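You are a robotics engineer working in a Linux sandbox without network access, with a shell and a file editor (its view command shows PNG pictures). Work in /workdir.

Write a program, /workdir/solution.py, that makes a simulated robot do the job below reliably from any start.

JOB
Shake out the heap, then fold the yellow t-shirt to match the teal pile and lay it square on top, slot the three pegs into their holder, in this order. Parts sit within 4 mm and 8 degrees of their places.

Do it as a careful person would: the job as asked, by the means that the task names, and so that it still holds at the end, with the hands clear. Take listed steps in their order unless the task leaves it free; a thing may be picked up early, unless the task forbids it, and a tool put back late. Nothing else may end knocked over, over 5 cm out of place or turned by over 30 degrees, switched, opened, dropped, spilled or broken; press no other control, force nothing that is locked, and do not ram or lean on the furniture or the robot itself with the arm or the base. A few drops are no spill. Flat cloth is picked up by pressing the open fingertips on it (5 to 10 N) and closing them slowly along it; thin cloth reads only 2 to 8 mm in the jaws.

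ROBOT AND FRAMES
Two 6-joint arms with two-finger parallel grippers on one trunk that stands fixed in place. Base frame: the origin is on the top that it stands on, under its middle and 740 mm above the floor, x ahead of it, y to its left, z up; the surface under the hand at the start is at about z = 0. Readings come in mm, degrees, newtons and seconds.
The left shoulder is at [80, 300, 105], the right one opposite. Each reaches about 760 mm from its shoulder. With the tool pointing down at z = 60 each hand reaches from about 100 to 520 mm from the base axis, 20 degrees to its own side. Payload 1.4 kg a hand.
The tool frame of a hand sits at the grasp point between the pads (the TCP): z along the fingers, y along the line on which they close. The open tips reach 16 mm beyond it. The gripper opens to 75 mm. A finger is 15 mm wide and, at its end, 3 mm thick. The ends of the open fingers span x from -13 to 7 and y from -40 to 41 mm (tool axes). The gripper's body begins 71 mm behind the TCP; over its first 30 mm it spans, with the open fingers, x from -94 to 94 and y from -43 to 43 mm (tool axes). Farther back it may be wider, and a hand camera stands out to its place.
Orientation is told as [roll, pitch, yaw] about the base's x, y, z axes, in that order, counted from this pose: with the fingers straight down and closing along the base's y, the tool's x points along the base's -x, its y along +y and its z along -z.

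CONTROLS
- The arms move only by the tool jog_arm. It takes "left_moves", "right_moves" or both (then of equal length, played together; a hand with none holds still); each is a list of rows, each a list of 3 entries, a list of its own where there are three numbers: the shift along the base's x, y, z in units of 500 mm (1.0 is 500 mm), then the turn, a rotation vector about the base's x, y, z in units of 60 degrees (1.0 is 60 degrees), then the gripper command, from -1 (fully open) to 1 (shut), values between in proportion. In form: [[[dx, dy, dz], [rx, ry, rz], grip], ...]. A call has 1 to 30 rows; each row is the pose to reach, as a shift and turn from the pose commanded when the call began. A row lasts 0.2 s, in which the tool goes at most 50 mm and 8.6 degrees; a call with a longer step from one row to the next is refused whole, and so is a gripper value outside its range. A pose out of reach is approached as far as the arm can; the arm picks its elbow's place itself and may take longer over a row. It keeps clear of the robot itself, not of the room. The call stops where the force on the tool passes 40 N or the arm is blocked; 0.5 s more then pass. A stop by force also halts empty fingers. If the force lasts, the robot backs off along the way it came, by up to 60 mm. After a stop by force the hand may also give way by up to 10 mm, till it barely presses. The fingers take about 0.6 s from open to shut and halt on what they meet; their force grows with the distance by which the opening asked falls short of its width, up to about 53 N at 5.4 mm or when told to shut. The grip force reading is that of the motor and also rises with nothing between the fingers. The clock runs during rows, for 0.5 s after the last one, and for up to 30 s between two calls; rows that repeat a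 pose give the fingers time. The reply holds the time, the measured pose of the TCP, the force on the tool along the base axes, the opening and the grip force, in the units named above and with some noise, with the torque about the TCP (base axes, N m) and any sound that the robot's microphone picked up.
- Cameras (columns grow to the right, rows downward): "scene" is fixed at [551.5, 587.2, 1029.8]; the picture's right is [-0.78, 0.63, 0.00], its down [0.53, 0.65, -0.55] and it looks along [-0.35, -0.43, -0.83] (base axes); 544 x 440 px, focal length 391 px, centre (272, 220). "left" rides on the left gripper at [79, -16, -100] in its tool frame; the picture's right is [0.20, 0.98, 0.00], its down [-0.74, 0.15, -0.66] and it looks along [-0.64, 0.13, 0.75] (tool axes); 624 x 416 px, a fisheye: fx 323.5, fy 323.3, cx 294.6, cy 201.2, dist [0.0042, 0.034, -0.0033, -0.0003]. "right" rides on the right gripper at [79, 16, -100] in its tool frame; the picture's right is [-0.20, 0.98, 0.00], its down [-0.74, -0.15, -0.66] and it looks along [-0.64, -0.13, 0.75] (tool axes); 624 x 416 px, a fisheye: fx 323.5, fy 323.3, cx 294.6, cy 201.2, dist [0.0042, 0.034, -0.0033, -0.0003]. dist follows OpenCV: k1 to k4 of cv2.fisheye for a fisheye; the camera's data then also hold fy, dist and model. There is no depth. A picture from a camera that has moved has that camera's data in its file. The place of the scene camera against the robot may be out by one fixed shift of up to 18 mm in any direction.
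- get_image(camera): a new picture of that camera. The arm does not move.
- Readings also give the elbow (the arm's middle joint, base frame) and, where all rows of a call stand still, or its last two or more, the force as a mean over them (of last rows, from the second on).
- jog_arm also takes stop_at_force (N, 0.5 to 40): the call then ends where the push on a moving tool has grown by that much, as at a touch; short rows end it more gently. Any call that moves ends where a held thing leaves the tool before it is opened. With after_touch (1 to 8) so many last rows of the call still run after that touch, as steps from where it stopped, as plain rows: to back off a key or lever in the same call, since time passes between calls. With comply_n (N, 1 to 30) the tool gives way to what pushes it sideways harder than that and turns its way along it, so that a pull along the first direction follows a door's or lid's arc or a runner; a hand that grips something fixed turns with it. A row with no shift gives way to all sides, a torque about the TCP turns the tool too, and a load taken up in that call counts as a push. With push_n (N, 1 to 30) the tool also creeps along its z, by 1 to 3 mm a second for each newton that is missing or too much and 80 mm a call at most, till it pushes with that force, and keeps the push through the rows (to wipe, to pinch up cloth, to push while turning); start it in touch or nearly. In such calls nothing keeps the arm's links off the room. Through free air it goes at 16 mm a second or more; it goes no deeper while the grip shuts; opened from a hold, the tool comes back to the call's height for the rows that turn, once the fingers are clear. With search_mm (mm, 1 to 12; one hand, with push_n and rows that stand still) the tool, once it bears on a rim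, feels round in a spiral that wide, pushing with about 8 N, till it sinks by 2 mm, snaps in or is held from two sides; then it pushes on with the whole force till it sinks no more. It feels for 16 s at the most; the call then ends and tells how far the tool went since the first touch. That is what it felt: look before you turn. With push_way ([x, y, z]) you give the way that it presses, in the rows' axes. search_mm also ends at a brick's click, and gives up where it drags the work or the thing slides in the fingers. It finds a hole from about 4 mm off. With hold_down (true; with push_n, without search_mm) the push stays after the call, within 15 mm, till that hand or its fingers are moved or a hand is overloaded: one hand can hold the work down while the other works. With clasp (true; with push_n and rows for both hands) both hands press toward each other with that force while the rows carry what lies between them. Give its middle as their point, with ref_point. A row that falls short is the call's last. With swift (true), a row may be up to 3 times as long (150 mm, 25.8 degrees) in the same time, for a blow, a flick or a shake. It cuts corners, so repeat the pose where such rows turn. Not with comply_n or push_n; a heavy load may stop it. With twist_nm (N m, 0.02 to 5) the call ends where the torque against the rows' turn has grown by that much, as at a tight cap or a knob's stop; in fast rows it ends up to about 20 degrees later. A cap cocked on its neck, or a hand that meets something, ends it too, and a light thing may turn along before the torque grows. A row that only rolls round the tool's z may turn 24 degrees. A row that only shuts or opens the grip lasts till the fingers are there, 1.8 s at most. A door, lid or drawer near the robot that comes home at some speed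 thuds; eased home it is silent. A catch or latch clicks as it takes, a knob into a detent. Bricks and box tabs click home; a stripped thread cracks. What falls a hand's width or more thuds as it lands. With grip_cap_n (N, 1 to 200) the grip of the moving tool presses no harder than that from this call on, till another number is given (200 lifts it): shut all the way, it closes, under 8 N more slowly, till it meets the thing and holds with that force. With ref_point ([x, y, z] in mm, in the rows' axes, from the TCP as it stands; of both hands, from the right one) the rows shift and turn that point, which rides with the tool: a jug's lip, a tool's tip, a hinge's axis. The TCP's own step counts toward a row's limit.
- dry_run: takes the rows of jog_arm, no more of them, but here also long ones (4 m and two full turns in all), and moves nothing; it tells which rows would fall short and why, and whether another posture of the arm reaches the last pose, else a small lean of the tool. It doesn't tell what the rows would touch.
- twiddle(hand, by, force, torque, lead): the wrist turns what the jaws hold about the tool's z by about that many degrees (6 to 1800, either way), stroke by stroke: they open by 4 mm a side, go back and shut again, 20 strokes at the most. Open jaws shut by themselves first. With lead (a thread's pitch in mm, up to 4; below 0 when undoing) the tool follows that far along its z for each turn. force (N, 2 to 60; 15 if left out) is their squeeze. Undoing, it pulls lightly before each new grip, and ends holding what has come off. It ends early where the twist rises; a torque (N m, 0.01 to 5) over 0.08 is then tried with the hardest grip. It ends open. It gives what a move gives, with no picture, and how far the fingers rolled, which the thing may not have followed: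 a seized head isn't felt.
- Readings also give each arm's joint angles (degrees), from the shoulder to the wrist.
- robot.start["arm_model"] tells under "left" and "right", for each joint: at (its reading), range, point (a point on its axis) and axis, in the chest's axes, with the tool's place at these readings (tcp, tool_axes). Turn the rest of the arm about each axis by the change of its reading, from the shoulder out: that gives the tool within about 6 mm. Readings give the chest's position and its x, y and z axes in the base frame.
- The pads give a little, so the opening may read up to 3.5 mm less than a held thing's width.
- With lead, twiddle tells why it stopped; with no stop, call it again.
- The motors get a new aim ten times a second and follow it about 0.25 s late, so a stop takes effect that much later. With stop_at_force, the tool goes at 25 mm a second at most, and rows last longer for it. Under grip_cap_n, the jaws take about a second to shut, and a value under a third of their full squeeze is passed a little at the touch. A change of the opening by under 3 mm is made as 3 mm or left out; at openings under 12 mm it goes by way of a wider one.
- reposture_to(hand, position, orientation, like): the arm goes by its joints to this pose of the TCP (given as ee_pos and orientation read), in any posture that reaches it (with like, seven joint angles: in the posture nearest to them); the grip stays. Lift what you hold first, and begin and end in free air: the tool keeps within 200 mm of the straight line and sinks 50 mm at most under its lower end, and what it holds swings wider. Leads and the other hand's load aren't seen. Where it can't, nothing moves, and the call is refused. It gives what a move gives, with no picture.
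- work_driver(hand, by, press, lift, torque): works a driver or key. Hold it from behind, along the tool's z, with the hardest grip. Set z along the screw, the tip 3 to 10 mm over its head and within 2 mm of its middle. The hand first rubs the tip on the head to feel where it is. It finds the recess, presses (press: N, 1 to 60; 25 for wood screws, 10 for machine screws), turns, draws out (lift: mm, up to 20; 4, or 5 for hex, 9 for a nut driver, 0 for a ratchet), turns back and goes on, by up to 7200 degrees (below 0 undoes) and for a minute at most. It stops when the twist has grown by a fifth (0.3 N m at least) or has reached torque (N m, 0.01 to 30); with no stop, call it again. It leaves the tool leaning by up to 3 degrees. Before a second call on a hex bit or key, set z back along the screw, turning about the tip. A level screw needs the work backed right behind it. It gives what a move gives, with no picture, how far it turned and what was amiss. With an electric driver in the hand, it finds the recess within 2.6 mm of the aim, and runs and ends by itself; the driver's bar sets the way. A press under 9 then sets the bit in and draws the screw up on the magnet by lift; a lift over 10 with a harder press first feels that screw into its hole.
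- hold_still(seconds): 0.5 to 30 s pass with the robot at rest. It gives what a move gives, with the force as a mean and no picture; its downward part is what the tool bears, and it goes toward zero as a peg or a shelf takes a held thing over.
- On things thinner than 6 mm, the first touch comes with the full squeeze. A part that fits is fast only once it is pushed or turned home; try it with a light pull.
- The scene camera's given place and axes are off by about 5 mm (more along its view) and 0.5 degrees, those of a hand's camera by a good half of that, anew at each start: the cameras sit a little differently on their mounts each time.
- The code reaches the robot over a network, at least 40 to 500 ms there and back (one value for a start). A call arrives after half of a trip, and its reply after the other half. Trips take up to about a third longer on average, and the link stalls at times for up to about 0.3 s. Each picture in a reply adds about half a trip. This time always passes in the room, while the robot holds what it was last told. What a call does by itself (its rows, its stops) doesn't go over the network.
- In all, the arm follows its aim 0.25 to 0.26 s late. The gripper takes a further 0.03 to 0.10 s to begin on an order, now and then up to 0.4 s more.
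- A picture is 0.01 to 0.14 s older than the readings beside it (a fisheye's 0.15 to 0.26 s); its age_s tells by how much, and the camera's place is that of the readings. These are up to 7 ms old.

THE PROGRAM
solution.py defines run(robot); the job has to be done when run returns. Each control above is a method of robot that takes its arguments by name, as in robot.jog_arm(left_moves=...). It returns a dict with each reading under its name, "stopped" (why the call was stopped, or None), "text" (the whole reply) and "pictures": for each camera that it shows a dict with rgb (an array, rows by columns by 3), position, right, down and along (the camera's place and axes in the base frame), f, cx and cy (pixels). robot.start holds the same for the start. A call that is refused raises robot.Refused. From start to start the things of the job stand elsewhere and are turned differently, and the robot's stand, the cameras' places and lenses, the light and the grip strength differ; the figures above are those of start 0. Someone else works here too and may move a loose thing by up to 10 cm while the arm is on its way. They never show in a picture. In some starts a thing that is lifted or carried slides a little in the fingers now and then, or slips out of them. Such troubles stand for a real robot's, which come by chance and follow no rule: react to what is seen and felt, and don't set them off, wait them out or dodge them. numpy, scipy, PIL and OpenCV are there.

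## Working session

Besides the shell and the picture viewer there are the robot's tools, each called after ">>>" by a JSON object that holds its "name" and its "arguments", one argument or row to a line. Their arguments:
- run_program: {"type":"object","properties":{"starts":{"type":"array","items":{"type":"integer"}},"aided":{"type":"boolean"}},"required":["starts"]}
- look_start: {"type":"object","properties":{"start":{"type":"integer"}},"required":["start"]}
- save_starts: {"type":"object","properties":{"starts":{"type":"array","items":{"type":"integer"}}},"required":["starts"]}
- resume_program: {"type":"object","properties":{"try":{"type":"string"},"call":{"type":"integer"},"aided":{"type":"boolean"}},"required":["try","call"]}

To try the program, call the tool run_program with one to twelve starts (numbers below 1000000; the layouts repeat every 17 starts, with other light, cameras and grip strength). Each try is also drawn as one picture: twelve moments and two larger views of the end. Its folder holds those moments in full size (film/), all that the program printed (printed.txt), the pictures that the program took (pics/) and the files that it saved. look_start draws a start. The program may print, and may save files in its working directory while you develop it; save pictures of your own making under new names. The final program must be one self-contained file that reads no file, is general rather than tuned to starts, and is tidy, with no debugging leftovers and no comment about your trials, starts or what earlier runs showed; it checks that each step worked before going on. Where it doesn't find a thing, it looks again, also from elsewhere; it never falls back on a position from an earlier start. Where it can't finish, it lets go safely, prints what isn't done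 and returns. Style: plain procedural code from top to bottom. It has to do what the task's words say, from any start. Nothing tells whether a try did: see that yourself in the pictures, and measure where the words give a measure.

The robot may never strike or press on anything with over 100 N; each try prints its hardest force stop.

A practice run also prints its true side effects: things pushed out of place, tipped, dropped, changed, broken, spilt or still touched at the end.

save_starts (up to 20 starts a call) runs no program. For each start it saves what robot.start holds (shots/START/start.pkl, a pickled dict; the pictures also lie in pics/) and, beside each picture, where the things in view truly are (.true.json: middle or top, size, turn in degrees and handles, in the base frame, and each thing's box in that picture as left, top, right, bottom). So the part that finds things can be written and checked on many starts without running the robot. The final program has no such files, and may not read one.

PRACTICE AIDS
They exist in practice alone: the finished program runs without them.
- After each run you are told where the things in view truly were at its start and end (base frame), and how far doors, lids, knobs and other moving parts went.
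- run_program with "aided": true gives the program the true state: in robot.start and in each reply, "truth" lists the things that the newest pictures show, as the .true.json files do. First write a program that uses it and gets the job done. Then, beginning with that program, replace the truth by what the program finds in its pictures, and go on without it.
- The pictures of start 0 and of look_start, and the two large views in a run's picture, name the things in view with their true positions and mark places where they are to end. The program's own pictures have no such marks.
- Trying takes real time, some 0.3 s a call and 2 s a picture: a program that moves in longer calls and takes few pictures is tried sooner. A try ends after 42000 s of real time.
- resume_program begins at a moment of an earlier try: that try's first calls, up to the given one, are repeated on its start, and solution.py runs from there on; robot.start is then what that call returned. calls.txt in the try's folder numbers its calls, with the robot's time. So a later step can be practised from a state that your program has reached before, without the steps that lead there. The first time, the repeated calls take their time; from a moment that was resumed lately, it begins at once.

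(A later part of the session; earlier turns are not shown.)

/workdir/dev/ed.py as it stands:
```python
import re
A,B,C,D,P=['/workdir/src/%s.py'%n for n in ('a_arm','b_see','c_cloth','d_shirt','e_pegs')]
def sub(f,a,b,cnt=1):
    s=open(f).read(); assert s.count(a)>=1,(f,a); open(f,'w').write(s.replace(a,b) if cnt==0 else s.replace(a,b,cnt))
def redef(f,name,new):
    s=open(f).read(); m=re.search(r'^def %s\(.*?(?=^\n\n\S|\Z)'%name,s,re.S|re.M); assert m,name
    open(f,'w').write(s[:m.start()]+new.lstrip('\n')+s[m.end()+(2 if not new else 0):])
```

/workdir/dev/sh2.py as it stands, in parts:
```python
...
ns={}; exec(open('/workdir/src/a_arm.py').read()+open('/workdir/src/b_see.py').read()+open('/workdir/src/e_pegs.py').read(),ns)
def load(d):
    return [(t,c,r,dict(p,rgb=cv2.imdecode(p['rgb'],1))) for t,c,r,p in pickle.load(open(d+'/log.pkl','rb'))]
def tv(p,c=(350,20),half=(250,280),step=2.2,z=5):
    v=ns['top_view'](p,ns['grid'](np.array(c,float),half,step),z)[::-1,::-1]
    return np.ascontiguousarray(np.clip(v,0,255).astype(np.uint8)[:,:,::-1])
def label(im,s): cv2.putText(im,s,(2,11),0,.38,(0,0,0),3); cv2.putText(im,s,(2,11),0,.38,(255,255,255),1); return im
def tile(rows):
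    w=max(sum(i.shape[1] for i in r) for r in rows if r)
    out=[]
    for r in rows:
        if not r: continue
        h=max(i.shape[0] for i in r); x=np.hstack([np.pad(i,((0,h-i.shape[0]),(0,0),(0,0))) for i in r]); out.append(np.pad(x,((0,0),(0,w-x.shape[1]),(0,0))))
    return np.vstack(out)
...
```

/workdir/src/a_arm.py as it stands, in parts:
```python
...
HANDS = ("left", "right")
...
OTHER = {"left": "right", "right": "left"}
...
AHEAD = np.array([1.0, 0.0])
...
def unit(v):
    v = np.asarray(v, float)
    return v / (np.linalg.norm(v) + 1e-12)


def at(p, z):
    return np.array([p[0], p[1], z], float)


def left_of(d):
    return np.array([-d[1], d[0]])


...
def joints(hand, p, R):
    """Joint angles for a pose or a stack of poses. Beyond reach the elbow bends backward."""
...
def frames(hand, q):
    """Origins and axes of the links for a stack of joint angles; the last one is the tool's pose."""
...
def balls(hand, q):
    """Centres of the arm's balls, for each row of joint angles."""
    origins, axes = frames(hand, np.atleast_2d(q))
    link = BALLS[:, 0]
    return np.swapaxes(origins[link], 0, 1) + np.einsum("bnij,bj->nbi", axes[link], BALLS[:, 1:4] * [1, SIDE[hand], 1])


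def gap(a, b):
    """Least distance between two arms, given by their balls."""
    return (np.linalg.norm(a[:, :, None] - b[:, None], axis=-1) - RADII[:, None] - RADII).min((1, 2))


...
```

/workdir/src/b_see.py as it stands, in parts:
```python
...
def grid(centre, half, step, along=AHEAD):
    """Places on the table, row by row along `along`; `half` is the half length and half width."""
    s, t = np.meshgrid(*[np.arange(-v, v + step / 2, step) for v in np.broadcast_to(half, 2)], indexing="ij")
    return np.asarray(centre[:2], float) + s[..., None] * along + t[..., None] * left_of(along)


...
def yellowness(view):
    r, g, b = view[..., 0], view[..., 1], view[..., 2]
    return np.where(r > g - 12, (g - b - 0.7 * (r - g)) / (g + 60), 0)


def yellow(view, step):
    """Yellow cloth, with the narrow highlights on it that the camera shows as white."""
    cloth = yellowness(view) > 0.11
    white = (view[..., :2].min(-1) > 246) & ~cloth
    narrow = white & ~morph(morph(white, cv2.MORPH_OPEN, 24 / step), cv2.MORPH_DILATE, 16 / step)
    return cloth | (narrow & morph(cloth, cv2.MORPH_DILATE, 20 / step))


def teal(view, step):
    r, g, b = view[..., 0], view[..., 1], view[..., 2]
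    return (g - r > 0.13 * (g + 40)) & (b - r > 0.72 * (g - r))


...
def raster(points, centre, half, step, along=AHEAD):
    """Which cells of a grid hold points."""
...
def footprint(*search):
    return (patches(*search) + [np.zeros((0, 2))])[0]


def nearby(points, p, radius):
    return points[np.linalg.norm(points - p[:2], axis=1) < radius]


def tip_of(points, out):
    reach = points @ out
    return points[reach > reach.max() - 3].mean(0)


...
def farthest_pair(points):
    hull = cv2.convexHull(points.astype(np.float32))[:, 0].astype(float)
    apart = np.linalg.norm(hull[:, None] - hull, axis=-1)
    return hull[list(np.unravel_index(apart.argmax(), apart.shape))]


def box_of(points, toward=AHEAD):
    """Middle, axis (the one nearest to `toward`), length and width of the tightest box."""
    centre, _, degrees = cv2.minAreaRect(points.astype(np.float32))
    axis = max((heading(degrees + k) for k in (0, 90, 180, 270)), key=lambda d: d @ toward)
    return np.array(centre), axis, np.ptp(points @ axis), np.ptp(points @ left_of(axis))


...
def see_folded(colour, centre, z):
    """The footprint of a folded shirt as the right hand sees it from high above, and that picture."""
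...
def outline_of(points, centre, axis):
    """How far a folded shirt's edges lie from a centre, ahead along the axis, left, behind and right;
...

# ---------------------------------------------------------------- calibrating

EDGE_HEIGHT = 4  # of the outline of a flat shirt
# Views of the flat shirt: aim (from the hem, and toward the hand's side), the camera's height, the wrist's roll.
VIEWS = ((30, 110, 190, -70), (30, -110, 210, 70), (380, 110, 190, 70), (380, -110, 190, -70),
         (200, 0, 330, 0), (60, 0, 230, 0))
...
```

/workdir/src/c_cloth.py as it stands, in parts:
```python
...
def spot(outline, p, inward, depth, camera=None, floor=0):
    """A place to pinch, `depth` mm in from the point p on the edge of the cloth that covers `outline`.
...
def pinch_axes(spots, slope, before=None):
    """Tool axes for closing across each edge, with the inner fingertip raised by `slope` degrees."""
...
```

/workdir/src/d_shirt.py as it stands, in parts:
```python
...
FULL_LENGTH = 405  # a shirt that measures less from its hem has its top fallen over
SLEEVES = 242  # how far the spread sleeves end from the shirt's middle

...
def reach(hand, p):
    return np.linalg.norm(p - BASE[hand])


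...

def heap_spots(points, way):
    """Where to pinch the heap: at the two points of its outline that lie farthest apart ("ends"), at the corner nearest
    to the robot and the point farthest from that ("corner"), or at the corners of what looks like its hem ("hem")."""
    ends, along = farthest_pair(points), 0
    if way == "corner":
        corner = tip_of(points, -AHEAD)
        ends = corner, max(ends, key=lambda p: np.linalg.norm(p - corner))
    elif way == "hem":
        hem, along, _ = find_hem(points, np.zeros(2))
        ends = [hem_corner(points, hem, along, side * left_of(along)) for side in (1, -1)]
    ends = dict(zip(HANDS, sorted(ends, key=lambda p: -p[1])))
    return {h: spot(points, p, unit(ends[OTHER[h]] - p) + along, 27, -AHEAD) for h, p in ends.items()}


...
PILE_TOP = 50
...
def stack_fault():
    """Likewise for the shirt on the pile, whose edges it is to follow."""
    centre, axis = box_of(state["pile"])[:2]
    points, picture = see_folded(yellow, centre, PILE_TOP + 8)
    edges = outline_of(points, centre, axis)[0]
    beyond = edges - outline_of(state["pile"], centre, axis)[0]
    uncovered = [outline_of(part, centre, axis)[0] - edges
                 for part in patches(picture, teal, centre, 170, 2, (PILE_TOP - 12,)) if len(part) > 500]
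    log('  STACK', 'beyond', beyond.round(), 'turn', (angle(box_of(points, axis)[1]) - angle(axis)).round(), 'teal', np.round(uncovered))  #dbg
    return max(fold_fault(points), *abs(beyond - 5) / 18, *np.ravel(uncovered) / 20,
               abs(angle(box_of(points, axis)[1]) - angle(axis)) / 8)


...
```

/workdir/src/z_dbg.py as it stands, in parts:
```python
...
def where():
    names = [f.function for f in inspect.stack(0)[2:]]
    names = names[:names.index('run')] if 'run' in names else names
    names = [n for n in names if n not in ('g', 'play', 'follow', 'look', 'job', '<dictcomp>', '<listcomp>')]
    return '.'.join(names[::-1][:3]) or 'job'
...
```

View /tmp/dy.png

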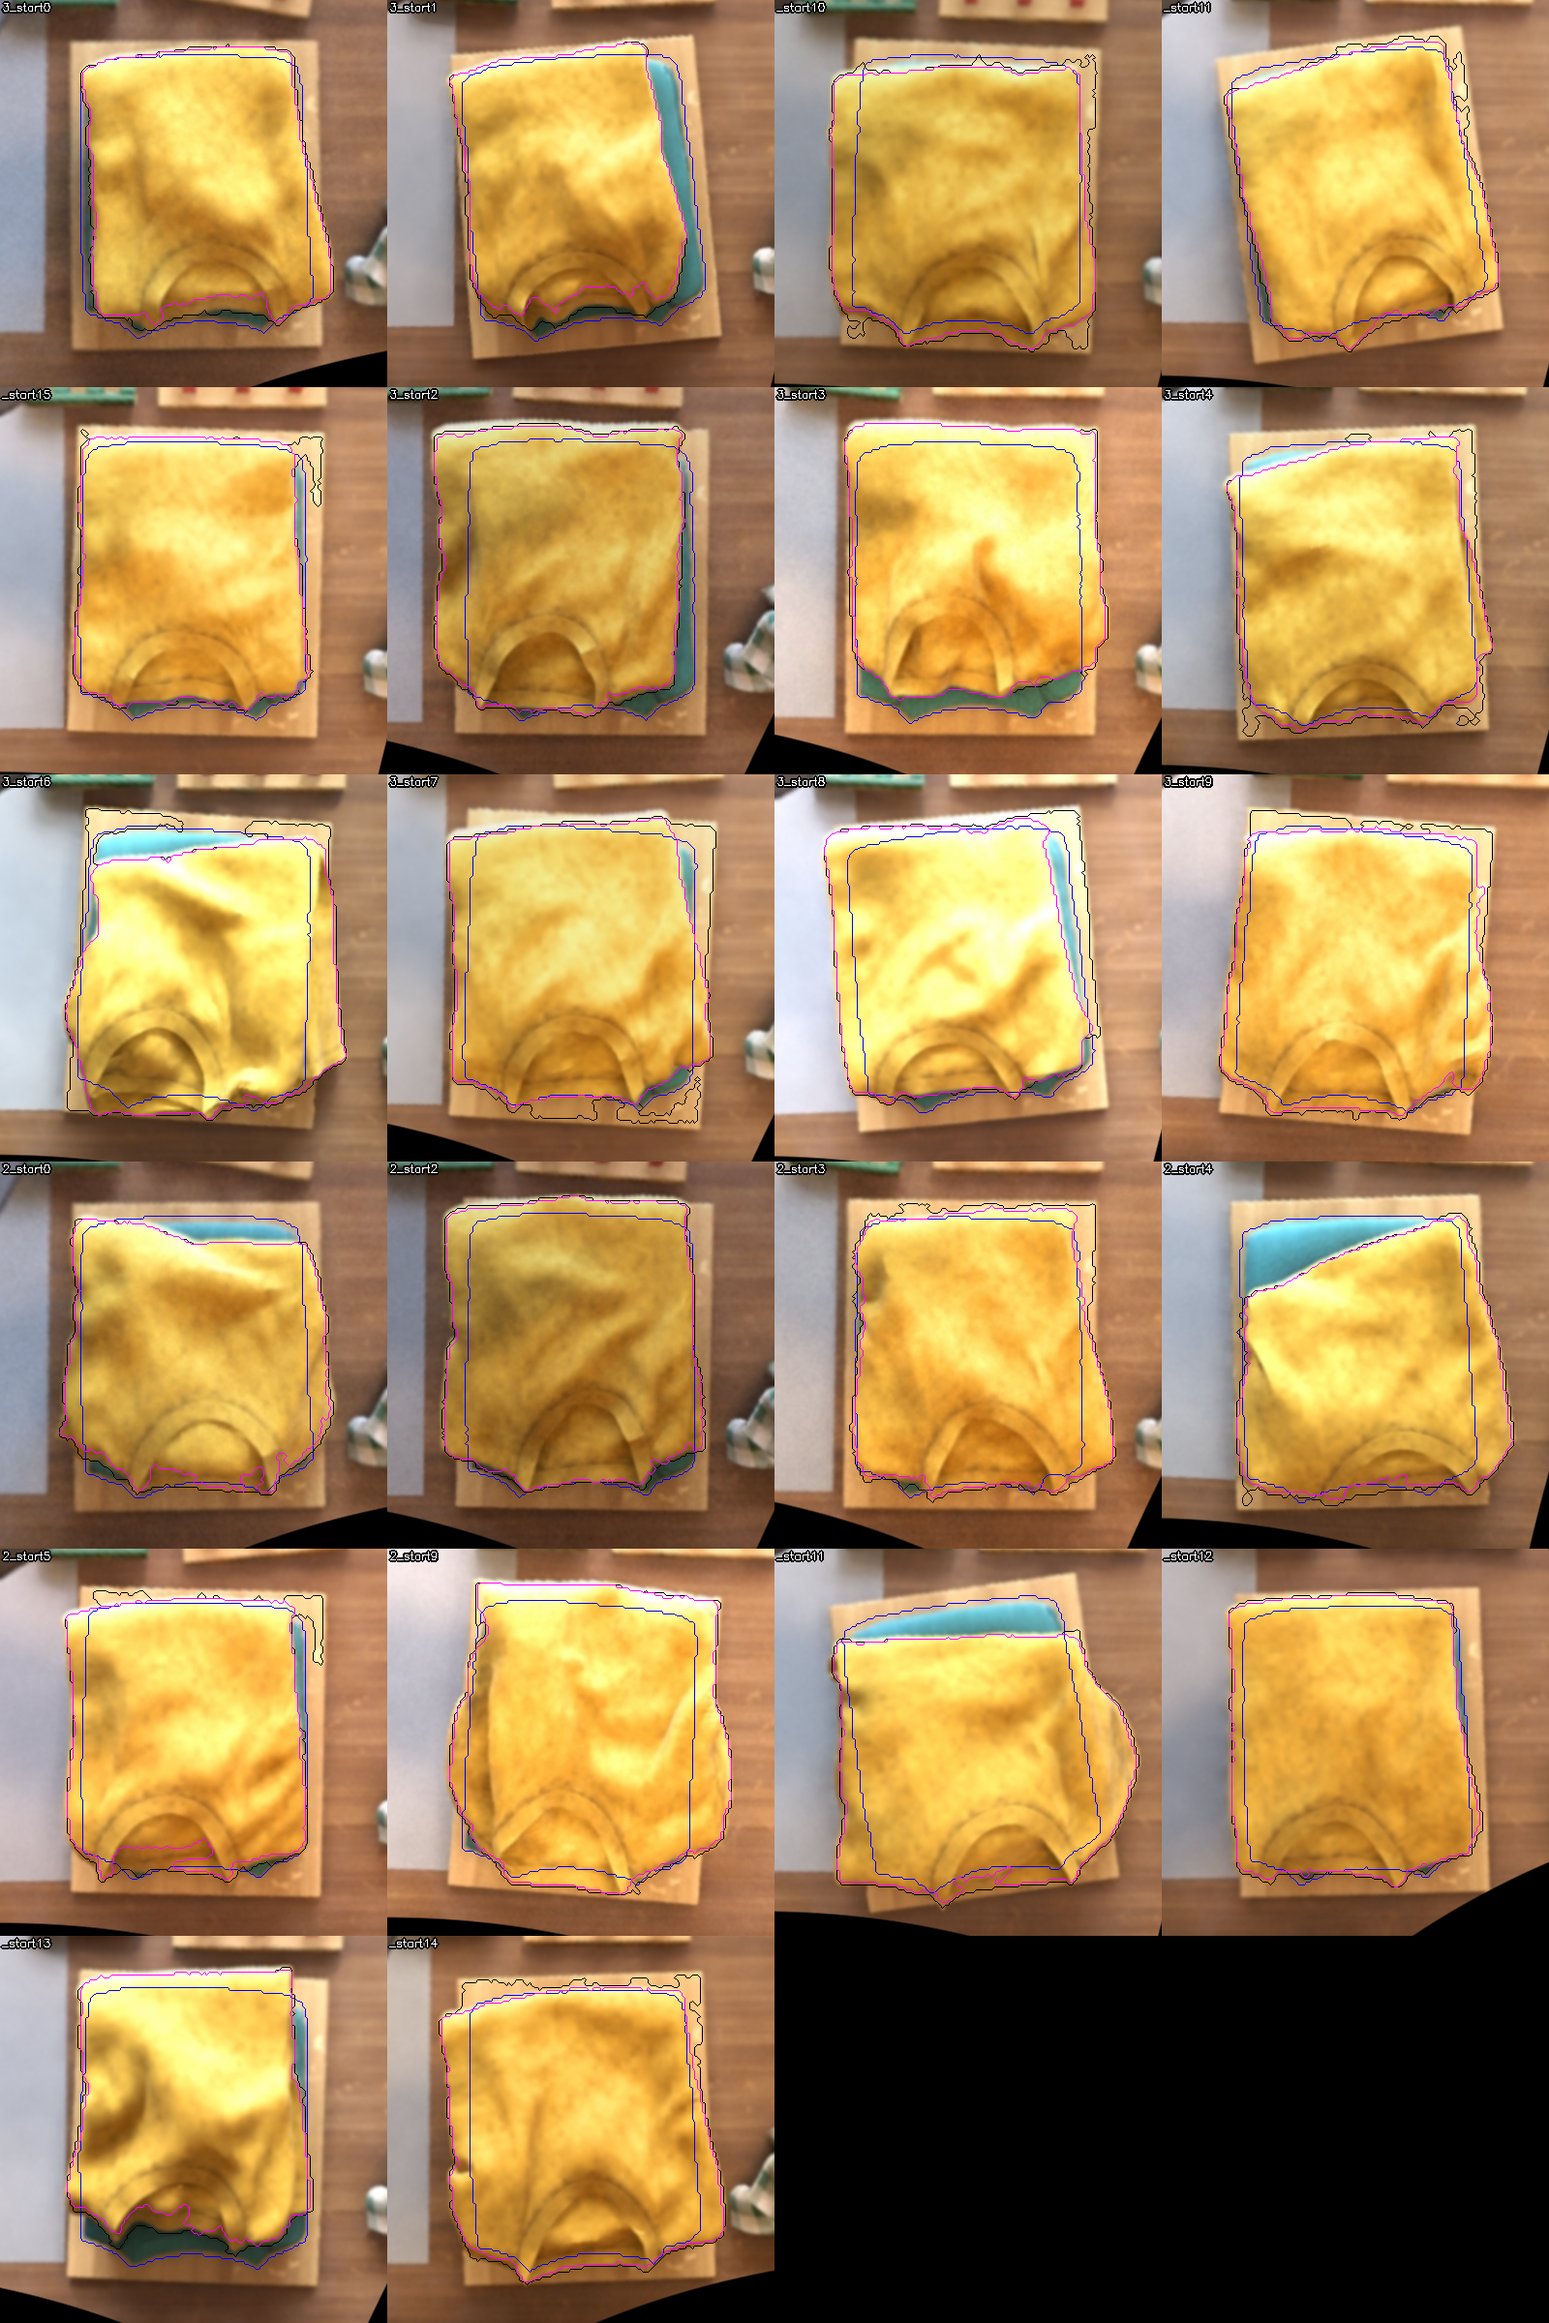

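```bash
cd /workdir; cat > /tmp/dy2.py <<'E'
import sys; sys.path.insert(0,'/workdir/dev')
from sh2 import *
globals().update({k:v for k,v in ns.items() if not k.startswith('__') and k not in('load','tile','label')})
S=pickle.load(open('/tmp/stacks.pkl','rb'))
def mk(th):
    def deep(view,step):
        return yellow(view,step)&((yellowness(view)>.165)|(view[...,2]<th*view[...,1])|(view[...,:2].min(-1)>246))
    return deep
ims=[]
for d,Pp,p,P in S:
    ctr,u=box_of(P)[:2]; st=1; n=149.5*st; im=tv(p,ctr,(n,n),st,58)
    px=lambda Q:np.int32(np.round(150-(np.array(Q)[...,:2]-ctr)/st))[...,::-1].copy()
    o=[]
    for th,col in ((.4,(0,0,0)),(.5,(255,0,255))):
        Q=P if th is None else footprint(p,mk(th),ctr,200,2,(58,))
        m=np.uint8(raster(Q,ctr,200,2)); G=grid(ctr,200,2)
        for k in cv2.findContours(m,cv2.RETR_EXTERNAL,cv2.CHAIN_APPROX_NONE)[0]: cv2.polylines(im,[px(G[k[:,0,1],k[:,0,0]])],True,col,1)
        if th:
            b=box_of(Q,u); o.append('%s %3.0f %3.0f out %s'%((outline_of(Q,ctr,u)[0]-outline_of(P,ctr,u)[0]).round(),b[2],b[3],outline_of(Q,b[0],b[1])[1].round()))
    print(d[-12:],*o,sep='  | '); ims.append(label(im,d[-8:]))
cv2.imwrite('/tmp/dy.png',tile([ims[i:i+6] for i in range(0,len(ims),6)]))
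E
python /tmp/dy2.py
```

```text
s/033_start0  | [  3.  -8. -11.   9.] 216 186 out [ 2.  2. 11.  9.]  | [ 3. -8. -9.  9.] 218 186 out [ 2.  2. 11.  9.]
s/033_start1  | [  4.   2. -10. -19.] 211 170 out [1. 4. 8. 8.]  | [  4.   2.  -6. -19.] 212 170 out [1. 4. 6. 7.]
/033_start10  | [-10.  18.   8.   4.] 219 204 out [ 2.  2. 11.  7.]  | [-10.  18.  10.   5.] 221 204 out [ 2.  2. 11.  7.]
/033_start11  | [-0. -2. -0.  8.] 223 183 out [ 2.  3. 12.  2.]  | [-0. -2.  2.  8.] 223 183 out [ 2.  3. 11.  2.]
/033_start15  | [ 4.  1. -7. -3.] 212 182 out [0. 2. 6. 8.]  | [ 4.  1. -6. -4.] 212 182 out [0. 2. 5. 8.]
s/033_start2  | [ 11.  25.  -4. -13.] 224 194 out [2. 2. 6. 4.]  | [ 11.  25.  -2. -13.] 226 194 out [2. 2. 6. 4.]
s/033_start3  | [ 15.   3. -13.  13.] 216 197 out [3. 2. 4. 3.]  | [ 15.   3. -13.  13.] 216 197 out [3. 2. 4. 3.]
s/033_start4  | [-2.  4.  6.  4.] 221 195 out [2. 2. 7. 9.]  | [-2.  4.  8.  4.] 223 195 out [2. 2. 7. 9.]
s/033_start6  | [-13.  -1.  12.  22.] 212 215 out [ 4. 10.  7.  2.]  | [-13.  -1.  13.  22.] 213 215 out [ 4. 10.  6.  2.]
s/033_start7  | [ 4. 11. -2.  4.] 222 201 out [3. 2. 7. 6.]  | [ 4. 11. -2.  4.] 221 201 out [2. 4. 7. 5.]
s/033_start8  | [11. 14. -6.  9.] 219 200 out [1. 2. 8. 2.]  | [11. 14. -6.  9.] 219 200 out [1. 2. 7. 2.]
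s/033_start9  | [-1.  8.  7. 15.] 224 210 out [5. 6. 5. 7.]  | [-1.  8.  8. 14.] 226 210 out [5. 6. 5. 7.]
s/032_start0  | [-11.   8.  -2.  14.] 207 208 out [7. 2. 5. 7.]  | [-11.   8.  -0.  14.] 211 208 out [7. 2. 7. 7.]
s/032_start2  | [11. 17. -4. -3.] 226 201 out [5. 6. 5. 3.]  | [11. 17. -4. -3.] 227 202 out [4. 8. 4. 2.]
s/032_start3  | [ 5. -1.  1. 13.] 224 202 out [4. 8. 6. 9.]  | [ 5. -1.  3. 13.] 227 201 out [5. 7. 7. 6.]
s/032_start4  | [-21.   0.   1.  22.] 213 212 out [10. 10. 11.  1.]  | [-21.   1.   4.  22.] 215 212 out [10. 10. 11.  1.]
s/032_start5  | [ 3. 10.  0. -6.] 221 184 out [2. 2. 9. 2.]  | [ 3. 10.  2. -6.] 221 184 out [2. 2. 9. 2.]
s/032_start9  | [14.  5.  9. 24.] 238 220 out [2. 6. 2. 8.]  | [14.  5.  9. 24.] 240 219 out [1. 9. 7. 6.]
/032_start11  | [-25.  14.  12.  26.] 208 233 out [ 3.  3. 13. 10.]  | [-25.  15.  12.  26.] 211 234 out [ 2.  4. 15. 10.]
/032_start12  | [ 8. 10.  1. -3.] 227 192 out [ 2.  1. 11. 11.]  | [ 8. 10.  1. -3.] 227 192 out [ 2.  1.  9. 11.]
/032_start13  | [ 13.   1. -22.  -5.] 214 188 out [ 1. 13. 11.  5.]  | [ 13.   1. -20.  -5.] 215 188 out [ 1. 13. 11.  5.]
/032_start14  | [ 1. 15.  6. 11.] 223 209 out [3. 6. 6. 4.]  | [ 1. 16.  7. 11.] 225 209 out [3. 6. 7. 4.]
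```

View /tmp/dy.png

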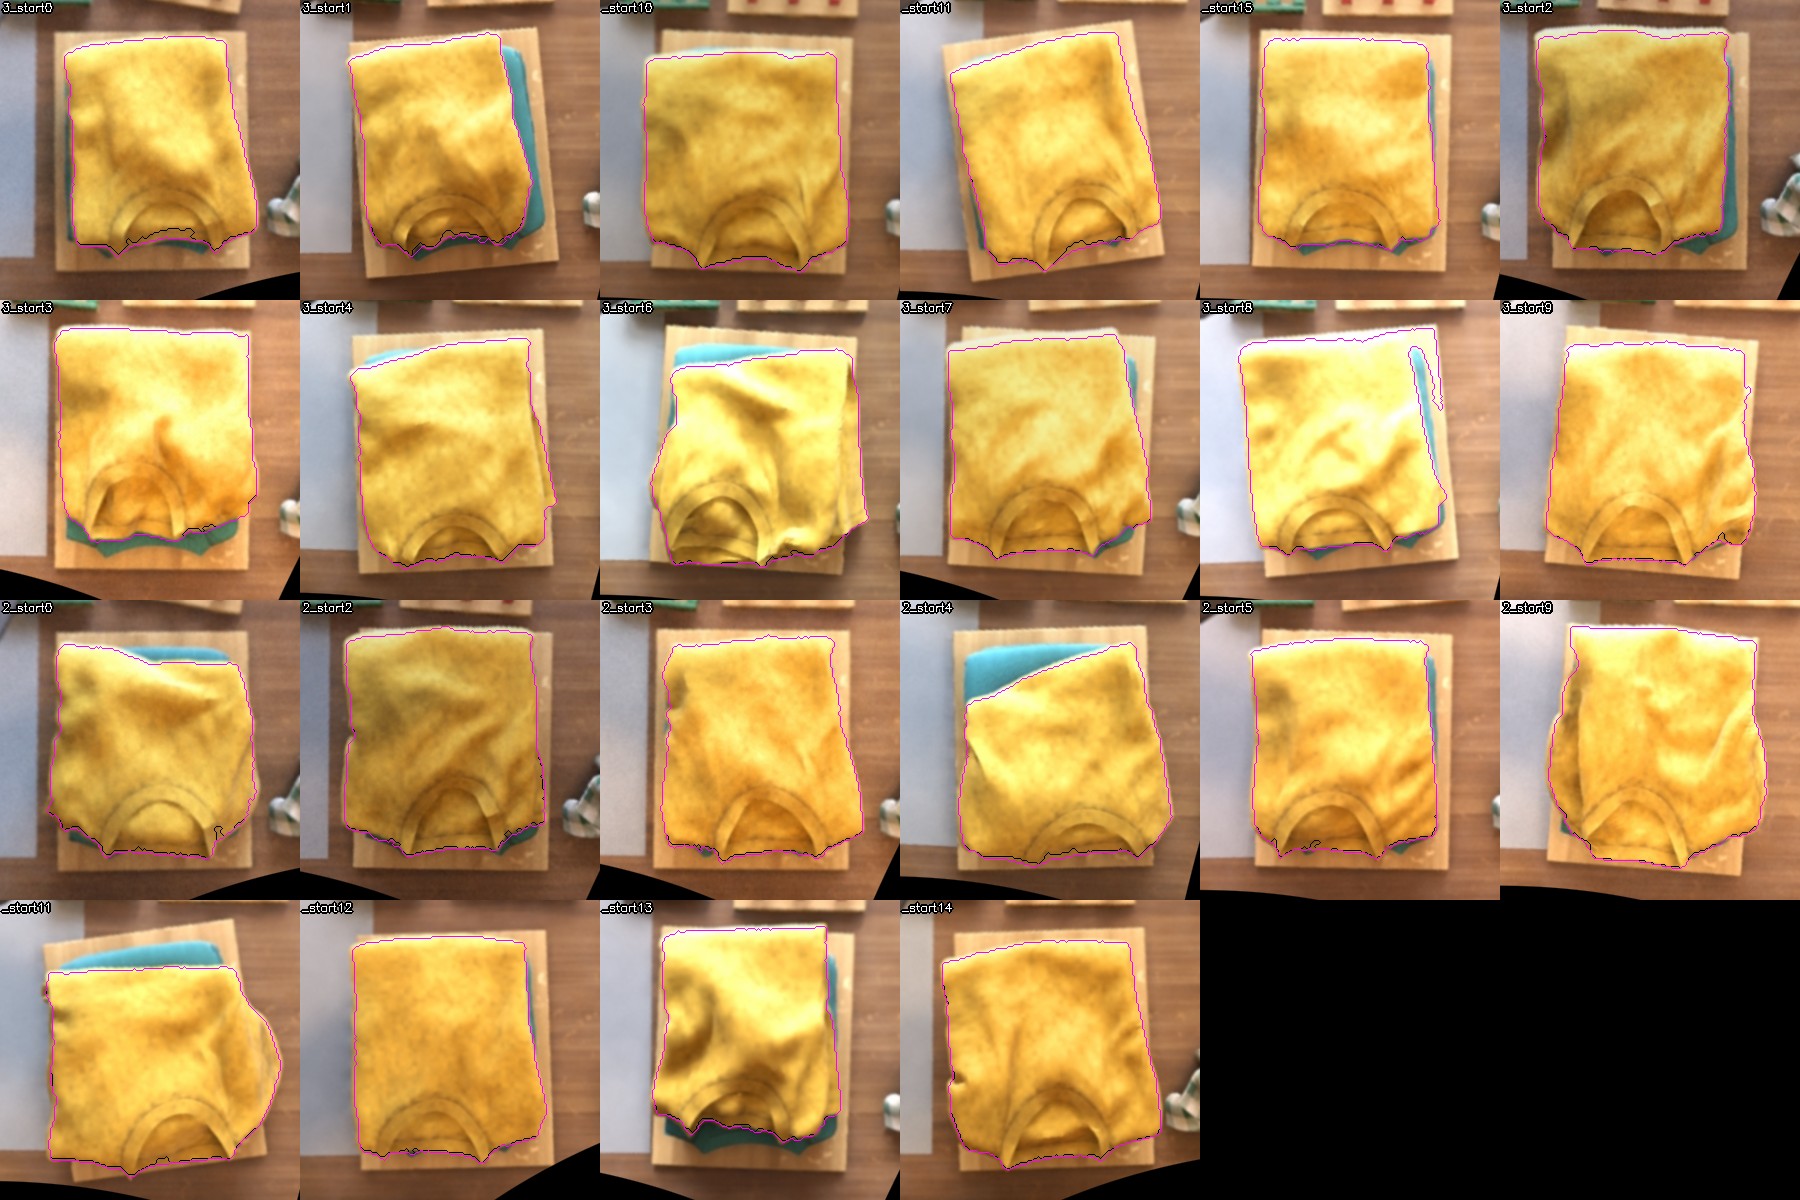

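```bash
cd /workdir; python /tmp/hs.py; python dev/seq.py /tmp/seq.png runs/033_start{0,2,3,6,7,9}
```

```text
0     218   d 218 rough  8.9 mean   -9 err  49   d 209 rough 17.9 mean  -18 err 431
0     247   d 253 rough 12.3 mean  -12 err  32   d 346 rough 16.3 mean   -7 err 356
0     302   d 304 rough 11.6 mean  -12 err  24   d 347 rough 23.3 mean  -23 err 404
1     196   d 206 rough 14.0 mean  -14 err  62   d 215 rough 15.5 mean  -15 err 443
1     226   d 216 rough 16.9 mean  -17 err  66   d 238 rough 16.0 mean  -16 err 354
1     255   d 243 rough 11.5 mean  -12 err  44   d 289 rough 15.8 mean  -15 err 344
10    199   d 242 rough  5.0 mean   -5 err  49   d 248 rough 17.3 mean  -17 err 432
10    228   d 238 rough  7.2 mean   -7 err  42   d 236 rough 13.0 mean  -13 err 448
10    257   d 239 rough 17.4 mean   12 err  44   d 221 rough 18.5 mean  -19 err 376
10    285   d 298 rough  5.4 mean   -3 err  10   d 210 rough 15.3 mean  -15 err 471
11    214   d 209 rough 13.1 mean  -10 err  70   d 180 rough 28.7 mean  -29 err 380
11    243   d 339 rough 24.0 mean   -3 err 145   d 335 rough 43.7 mean  -44 err 361
15    189   d 234 rough  8.6 mean   -9 err  54   d 235 rough 24.1 mean  -24 err 425
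15    218   d 212 rough 10.4 mean  -10 err  30   d 238 rough 20.3 mean  -20 err 417
15    247   d 343 rough 12.5 mean  -10 err 134   d 337 rough 35.7 mean  -36 err 374
15    282   d 333 rough 13.8 mean    9 err 333   d 276 rough 12.3 mean   11 err 107
2     205   d 263 rough  8.5 mean   -8 err  19   d 222 rough 17.7 mean  -18 err 454
2     235   d 277 rough 14.5 mean  -14 err  21   d 336 rough 13.7 mean    2 err 338
3     201   d 257 rough  7.1 mean    7 err  44   d 171 rough 15.6 mean  -16 err 452
3     230   d 271 rough  7.4 mean    7 err  22   d 193 rough 14.5 mean  -14 err 463
3     258   d 308 rough  5.1 mean    5 err  20   d 235 rough 27.9 mean  -10 err 379
4     196   d 254 rough  7.4 mean    7 err  38   d 144 rough 14.6 mean  -15 err 388
4     225   d 280 rough  4.1 mean    3 err  14   d 167 rough 15.8 mean  -16 err 416
6     268   d 217 rough 19.3 mean  -19 err  52   d 167 rough 15.3 mean  -15 err 373
6     297   d 302 rough 20.9 mean  -21 err  13   d 347 rough 22.4 mean  -20 err 355
7     216   d 201 rough  7.8 mean   -7 err  88   d 232 rough  9.4 mean   -9 err 414
7     245   d 247 rough  4.4 mean   -4 err  48   d 187 rough  6.9 mean   -5 err 487
8     198   d 205 rough 11.0 mean   10 err  36   d 156 rough 30.5 mean  -30 err 353
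8     227   d 283 rough 37.6 mean  -38 err 116   d 248 rough 23.8 mean  -24 err 336
8     257   d 325 rough 21.0 mean   18 err 187   d 268 rough 19.9 mean  -20 err 418
8     297   d 258 rough 26.6 mean   26 err 306   d 291 rough 11.8 mean   -2 err 294
9     213   d 201 rough  8.4 mean   -3 err  52   d 168 rough 16.9 mean  -17 err 424
9     244   d 296 rough 16.5 mean  -17 err  87   d 319 rough 36.9 mean  -37 err 383
9     274   d 325 rough 17.5 mean   15 err 151   d 340 rough 40.7 mean  -41 err 381
9     304   d 315 rough 29.4 mean   28 err 114   d 266 rough 20.8 mean  -21 err 423
```

View /tmp/seq.png

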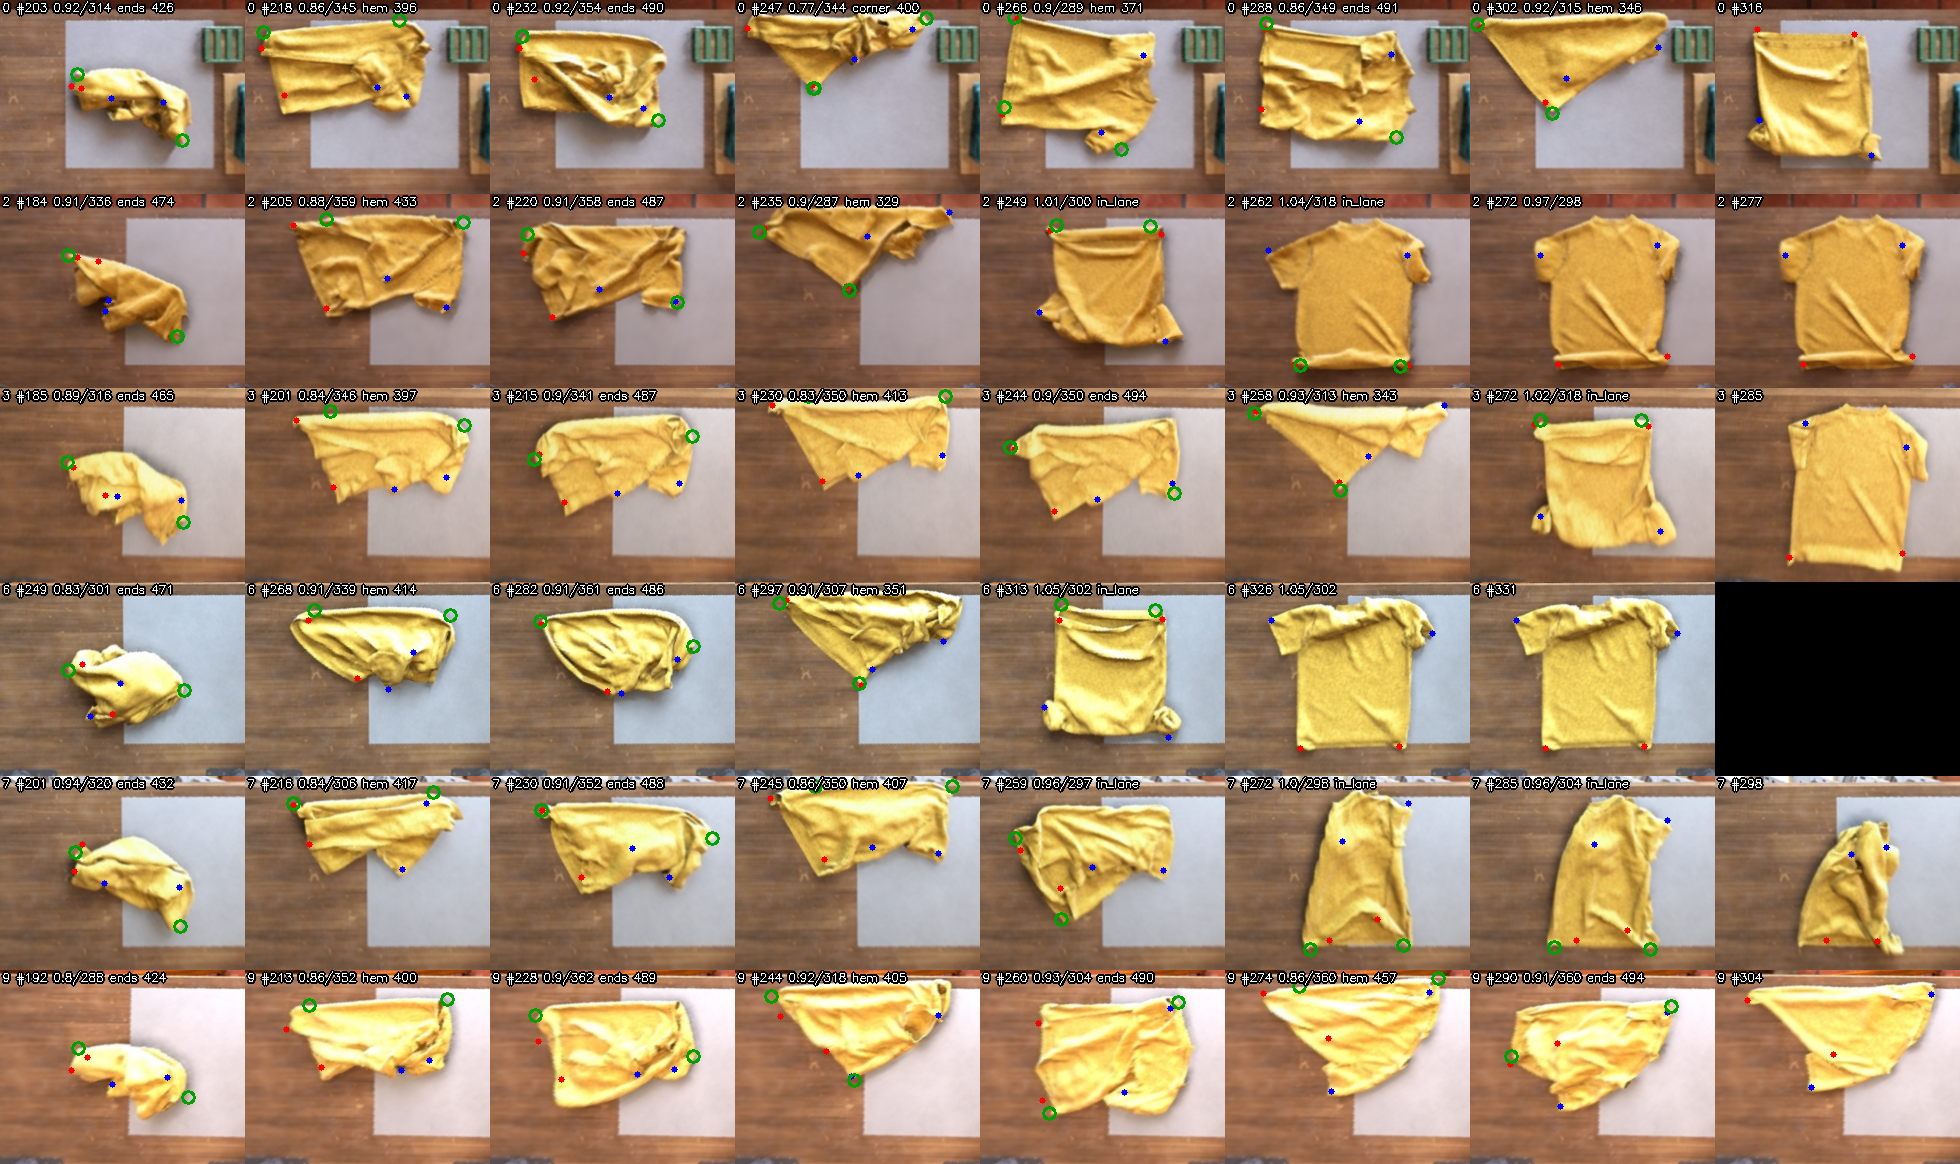

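```bash
cd /workdir; python - <<'E'
import sys; sys.path.insert(0,'dev')
from ed import *
sub(B,'''def yellow(view, step):
    """Yellow cloth, with the narrow highlights on it that the camera shows as white."""
    cloth = yellowness(view) > 0.11
''','''def yellow(view, step, least=0.11):
    """Yellow cloth, with the narrow highlights on it that the camera shows as white."""
    cloth = yellowness(view) > np.where(view[..., 2] < view[..., 1] / 2, 0.11, least)
''')
sub(B,'''def teal(view, step):''','''def deep_yellow(view, step):
    """The same, without the pale wood of the board under the pile."""
    return yellow(view, step, 0.165)


def teal(view, step):''')
sub(B,'''from the shirt's''','''from the shirt's''',0) if 0 else None
sub(B,'\n\n\n\n# ---------------------------------------------------------------- calibrating','\n\n# ---------------------------------------------------------------- calibrating')
sub(D,'see_folded(yellow, centre, PILE_TOP + 8)','see_folded(deep_yellow, centre, PILE_TOP + 8)')
redef(D,'heap_spots','''
def side_edge(points, side):
    """How unlike a hem the shirt's left (1) or right (-1) edge is, and the far and the near end of that edge."""
    far = tip_of(points, unit([0.6, side]))
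    near = tip_of(nearby(points, far, 350), unit([-1, 0.4 * side]))
    length, edge = np.linalg.norm(near - far), unit(near - far)
    s, t = (points - far) @ edge, (points - far) @ left_of(edge) * side
    bulges = [t[abs(s - share * length) < 4].min() for share in np.linspace(0.1, 0.9, 15)]
    return np.abs(bulges).mean() + abs(length - 290) / 20, far, near


def heap_spots(points, by_hem):
    """Where to pinch the heap: at the two points of its outline that lie farthest apart, or by the corners of its hem,
    which is the straighter of its side edges after it has hung from those two points."""
    ends, inward = farthest_pair(points), 0
    if by_hem:
        ends = min((side_edge(points, side) for side in (1, -1)), key=lambda edge: edge[0])[1:]
        inward = unit(points.mean(0) - np.mean(ends, 0))
    ends = dict(zip(HANDS, sorted(ends, key=lambda p: -p[1])))
    return {h: spot(points, p, unit(ends[OTHER[h]] - p) + inward, 27, -AHEAD) for h, p in ends.items()}
''')
E
cat > /tmp/hs2.py <<'E'
import sys,pickle,numpy as np,warnings; warnings.simplefilter('ignore')
ns={}; exec(''.join(open('/workdir/src/%s.py'%n).read() for n in 'a_arm b_see c_cloth d_shirt'.split()),ns); globals().update(ns)
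ns['trace']=lambda *a:None
F=pickle.load(open('/tmp/frames.pkl','rb'))
for name,n,prev,P,C,im in F:
    if prev!='ends': continue
    S=heap_spots(P,True); A,B=[S[h]['seen'] for h in HANDS]; err=min(max(np.linalg.norm(A-C[i]),np.linalg.norm(B-C[1-i])) for i in(0,1))
    rr=[reach(h,S[h]['seen']) for h in HANDS]; o=''
    if max(rr)<600:
        for s in S.values(): s['p']=s['seen']
        got=[]; ns['trace']=lambda st,w,c: got.append(c)
        ax=pinch_axes(S,6); q={h:joints(h,at(S[h]['p'],5),ax[h]) for h in HANDS}
        o='cost %.2f gap %.0f'%(got[0],gap(balls('left',q['left']),balls('right',q['right']))[0])
    print(name.ljust(3),n,A.round(),B.round(),np.round(rr),'err %.0f'%err,o)
E
python /tmp/hs2.py
```

```text
0   218 [516. 293.] [304. 244.] [456. 596.] err 49 cost 0.94 gap 55
0   247 [562. 308.] [373. 140.] [503. 540.] err 32 cost 0.08 gap 89
0   302 [551. 319.] [312. 132.] [492. 500.] err 24 cost 0.06 gap 63
1   196 [517. 218.] [319. 159.] [464. 527.] err 62 cost 0.20 gap 63
1   226 [398. -69.] [ 566. -238.] [501. 510.] err 354 cost 0.06 gap 96
1   255 [543. 243.] [359.  85.] [487. 487.] err 44 cost 0.04 gap 76
10  199 [560. 235.] [333. 152.] [505. 528.] err 49 cost 0.17 gap 58
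10  228 [569. 214.] [340. 146.] [516. 527.] err 42 cost 0.19 gap 56
10  257 [569. 255.] [376. 115.] [511. 521.] err 44 cost 0.08 gap 74
10  285 [578. 238.] [318.  93.] [522. 470.] err 10 cost 0.08 gap 64
11  214 [527. 187.] [333. 112.] [481. 494.] err 70 cost 0.13 gap 67
11  243 [551. 255.] [278.  54.] [493. 415.] err 145 cost 0.03 gap 70
15  189 [520. 239.] [300. 158.] [464. 517.] err 54 cost 0.19 gap 64
15  218 [586. 218.] [391. 135.] [532. 547.] err 30 cost 0.15 gap 65
15  247 [578. 253.] [308.  40.] [520. 421.] err 134 cost 0.04 gap 87
15  282 [322. -90.] [ 569. -214.] [469. 516.] err 107 cost 0.08 gap 67
2   205 [529. 219.] [282. 126.] [476. 481.] err 19 cost 0.14 gap 64
2   235 [537. 263.] [357.  53.] [479. 461.] err 21 cost 0.02 gap 100
3   201 [526. 220.] [298.  99.] [473. 465.] err 44 cost 0.08 gap 62
3   230 [562. 257.] [335. 109.] [504. 493.] err 22 cost 0.07 gap 69
3   258 [547. 268.] [336.  43.] [488. 440.] err 20 cost 0.02 gap 98
4   196 [520. 196.] [314.  48.] [472. 431.] err 38 cost 0.03 gap 73
4   225 [560. 248.] [373.  39.] [503. 462.] err 14 cost 0.03 gap 111
6   268 [ 341. -156.] [ 501. -202.] [536. 452.] err 373 cost 0.20 gap 62
6   297 [570. 212.] [339.  17.] [517. 422.] err 13 cost 0.04 gap 97
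7   216 [530. 215.] [347. 132.] [478. 519.] err 88 cost 0.13 gap 67
7   245 [553. 249.] [339. 125.] [495. 508.] err 48 cost 0.09 gap 68
8   198 [509. 181.] [351.  51.] [465. 456.] err 36 cost 0.03 gap 76
8   227 [318. -70.] [ 504. -234.] [451. 448.] err 336 cost 0.02 gap 73
8   257 [ 324. -107.] [ 550. -250.] [485. 493.] err 418 cost 0.07 gap 64
8   297 [ 244. -187.] [ 531. -234.] [521. 475.] err 294 cost 0.73 gap 62
9   213 [501. 230.] [320. 144.] [446. 514.] err 52 cost 0.14 gap 62
9   244 [555. 233.] [329.  42.] [499. 435.] err 87 cost 0.03 gap 83
9   274 [543. 247.] [274.  66.] [486. 424.] err 151 cost 0.03 gap 67
9   304 [ 332. -114.] [ 567. -240.] [496. 510.] err 423 cost 0.09 gap 64
```

```bash
cd /workdir; for d in runs/033_start{0,1,2,3,4,6,7,8,9,10,11,15} runs/032_start*; do echo -n "$d: "; grep -E "^  line|^  hem|neckline|undo" $d/log.txt | sed -E 's/  hem.*fit ([0-9.]+) width.*/f\1/; s/  line.*width ([0-9]+).*length ([0-9]+).*filled ([0-9.]+)/[w\1 l\2 \3]/; s/  neckline ([0-9.-]+).*/n\1/; s/^#.*undo.*/U/' | uniq | tr '\n' ' '; echo; done
```

```text
runs/033_start0: f0.59 f1.05 [w325 l299 0.52] n0.4 f1.04 [w310 l302 0.28] f1.05 [w320 l440 1.0] n0.44 f1.05 [w314 l434 1.0] U f0.92 f0.86 f0.92 f0.77 f0.9 f0.88 f0.86 f0.92 
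runs/033_start1: f0.58 f1.05 [w323 l284 0.41] n1.73 f1.05 [w322 l444 1.0] n0.33 f1.05 [w320 l438 1.0] U f0.79 f0.86 f0.91 f0.88 f0.83 f0.85 f0.82 f0.96 [w313 l303 0.38] n0.73 
runs/033_start2: f0.67 f1.05 [w315 l263 0.25] n0.38 f0.99 [w313 l274 0.18] f1.05 [w307 l440 1.0] n0.4 f1.04 [w304 l434 1.0] U f0.91 f0.88 f0.91 f0.9 f1.01 [w289 l324 0.63] n0.34 f1.04 [w304 l402 0.98] f0.97 [w291 l411 0.99] n0.41 
runs/033_start3: f0.74 f1.05 [w322 l305 0.54] n0.46 f1.01 [w323 l270 0.25] f1.04 [w292 l448 1.0] n0.46 f1.02 [w290 l444 1.0] U f0.89 f0.84 f0.9 f0.83 f0.9 f0.93 f1.02 [w285 l356 0.78] n0.33 
runs/033_start4: f0.86 f1.05 [w315 l313 0.5] n1.39 f1.05 [w320 l439 1.0] n0.31 f1.05 [w310 l433 1.0] U f0.88 f0.86 f0.9 f0.83 f0.8 f0.96 [w309 l385 0.65] n1.74 f1.0 [w302 l410 0.98] n1.49 f1.05 [w308 l436 1.0] n1.14 
runs/033_start6: f0.63 f0.86 f0.84 f0.9 f1.05 [w323 l341 0.62] n0.47 f1.02 [w324 l314 0.35] f1.04 [w319 l422 1.0] n0.43 f1.03 [w307 l426 1.0] n0.39 f1.02 [w306 l424 1.0] U f0.83 f0.91 f0.86 f0.91 f1.05 [w302 l347 0.8] n0.37 f1.05 [w306 l413 1.0] n0.73 
runs/033_start7: f0.6 f1.04 [w328 l293 0.3] n0.44 f1.02 [w328 l275 0.23] f1.05 [w320 l453 1.0] n0.41 f1.05 [w318 l452 1.0] U f0.94 f0.84 f0.91 f0.86 f0.96 [w280 l399 0.71] n0.6 f1.0 [w268 l426 0.91] n0.4 f0.96 [w260 l415 0.89] n0.39 
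runs/033_start8: f0.59 f1.05 [w318 l276 0.39] n1.94 f1.05 [w326 l443 1.0] n0.38 f1.05 [w322 l439 1.0] U f0.85 f0.89 f0.84 f0.88 f0.86 f0.92 f0.89 f0.87 
runs/033_start9: f0.81 f1.0 [w336 l308 0.55] n0.35 f1.02 [w321 l320 0.42] f1.05 [w330 l454 0.99] n0.37 f1.05 [w312 l441 0.98] U f0.8 f0.86 f0.9 f0.92 f0.93 f0.86 f0.91 
runs/033_start10: f0.73 f1.05 [w329 l319 0.57] n0.35 f1.04 [w325 l282 0.39] f1.05 [w322 l439 1.0] n0.34 f1.04 [w316 l431 1.0] U f0.93 f0.88 f0.9 f0.86 f0.91 f0.92 f0.87 f0.94 
runs/033_start11: f0.87 f1.05 [w330 l304 0.52] n0.37 f1.04 [w325 l288 0.35] f1.05 [w327 l449 1.0] n0.36 f1.05 [w318 l440 1.0] U f0.85 f0.87 f0.85 f0.91 f0.83 f1.0 [w310 l350 0.65] n2.04 f1.05 [w308 l433 1.0] n0.33 
runs/033_start15: f0.59 f1.05 [w320 l304 0.53] n1.92 f1.05 [w330 l448 1.0] n0.32 f1.05 [w325 l443 1.0] U f0.87 f0.86 f0.91 f0.86 f0.91 f0.93 
runs/032_start0: f0.59 f1.05 [w325 l306 0.53] n0.46 f1.03 [w312 l284 0.29] f1.05 [w317 l439 1.0] n0.51 f1.05 [w312 l432 1.0] 
runs/032_start1: f0.61 f1.05 [w324 l286 0.41] n1.77 f1.05 [w322 l443 1.0] n0.39 f1.05 [w318 l436 1.0] 
runs/032_start11: f0.87 f1.05 [w329 l313 0.54] n0.36 f1.04 [w322 l294 0.38] f1.05 [w327 l451 1.0] n0.33 f1.05 [w317 l443 1.0] 
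runs/032_start12: f0.9 f1.05 [w321 l317 0.63] n2.14 f1.05 [w321 l452 1.0] n0.28 f1.05 [w321 l450 1.0] 
runs/032_start13: f0.55 f1.05 [w313 l267 0.36] n4.34 f1.05 [w317 l434 1.0] n0.53 f1.05 [w318 l431 1.0] 
runs/032_start14: f0.59 f1.05 [w318 l297 0.48] n0.44 f1.0 [w310 l282 0.24] f1.05 [w310 l440 1.0] n0.3 f1.05 [w310 l442 1.0] 
runs/032_start2: f0.66 f1.05 [w311 l275 0.28] n0.41 f1.02 [w306 l273 0.29] f1.03 [w296 l439 1.0] n0.39 f1.02 [w295 l434 1.0] 
runs/032_start3: f0.74 f1.05 [w319 l299 0.52] n0.43 f1.04 [w329 l278 0.3] f1.05 [w314 l453 1.0] n0.31 f1.05 [w313 l449 1.0] 
runs/032_start4: f0.86 f1.05 [w319 l283 0.45] n2.57 f1.05 [w322 l434 1.0] n0.33 f1.05 [w310 l427 1.0] 
runs/032_start5: f0.6 f1.02 [w319 l293 0.24] n0.51 f1.02 [w324 l290 0.21] f1.05 [w316 l446 1.0] n0.35 f1.05 [w310 l440 1.0] 
runs/032_start6: f0.62 f0.81 f1.02 [w333 l319 0.25] n0.36 
runs/032_start9: f0.8 f1.03 [w335 l303 0.53] n0.36 f1.03 [w336 l310 0.4] f1.05 [w324 l437 1.0] n0.41 f1.05 [w309 l427 0.99] 
```

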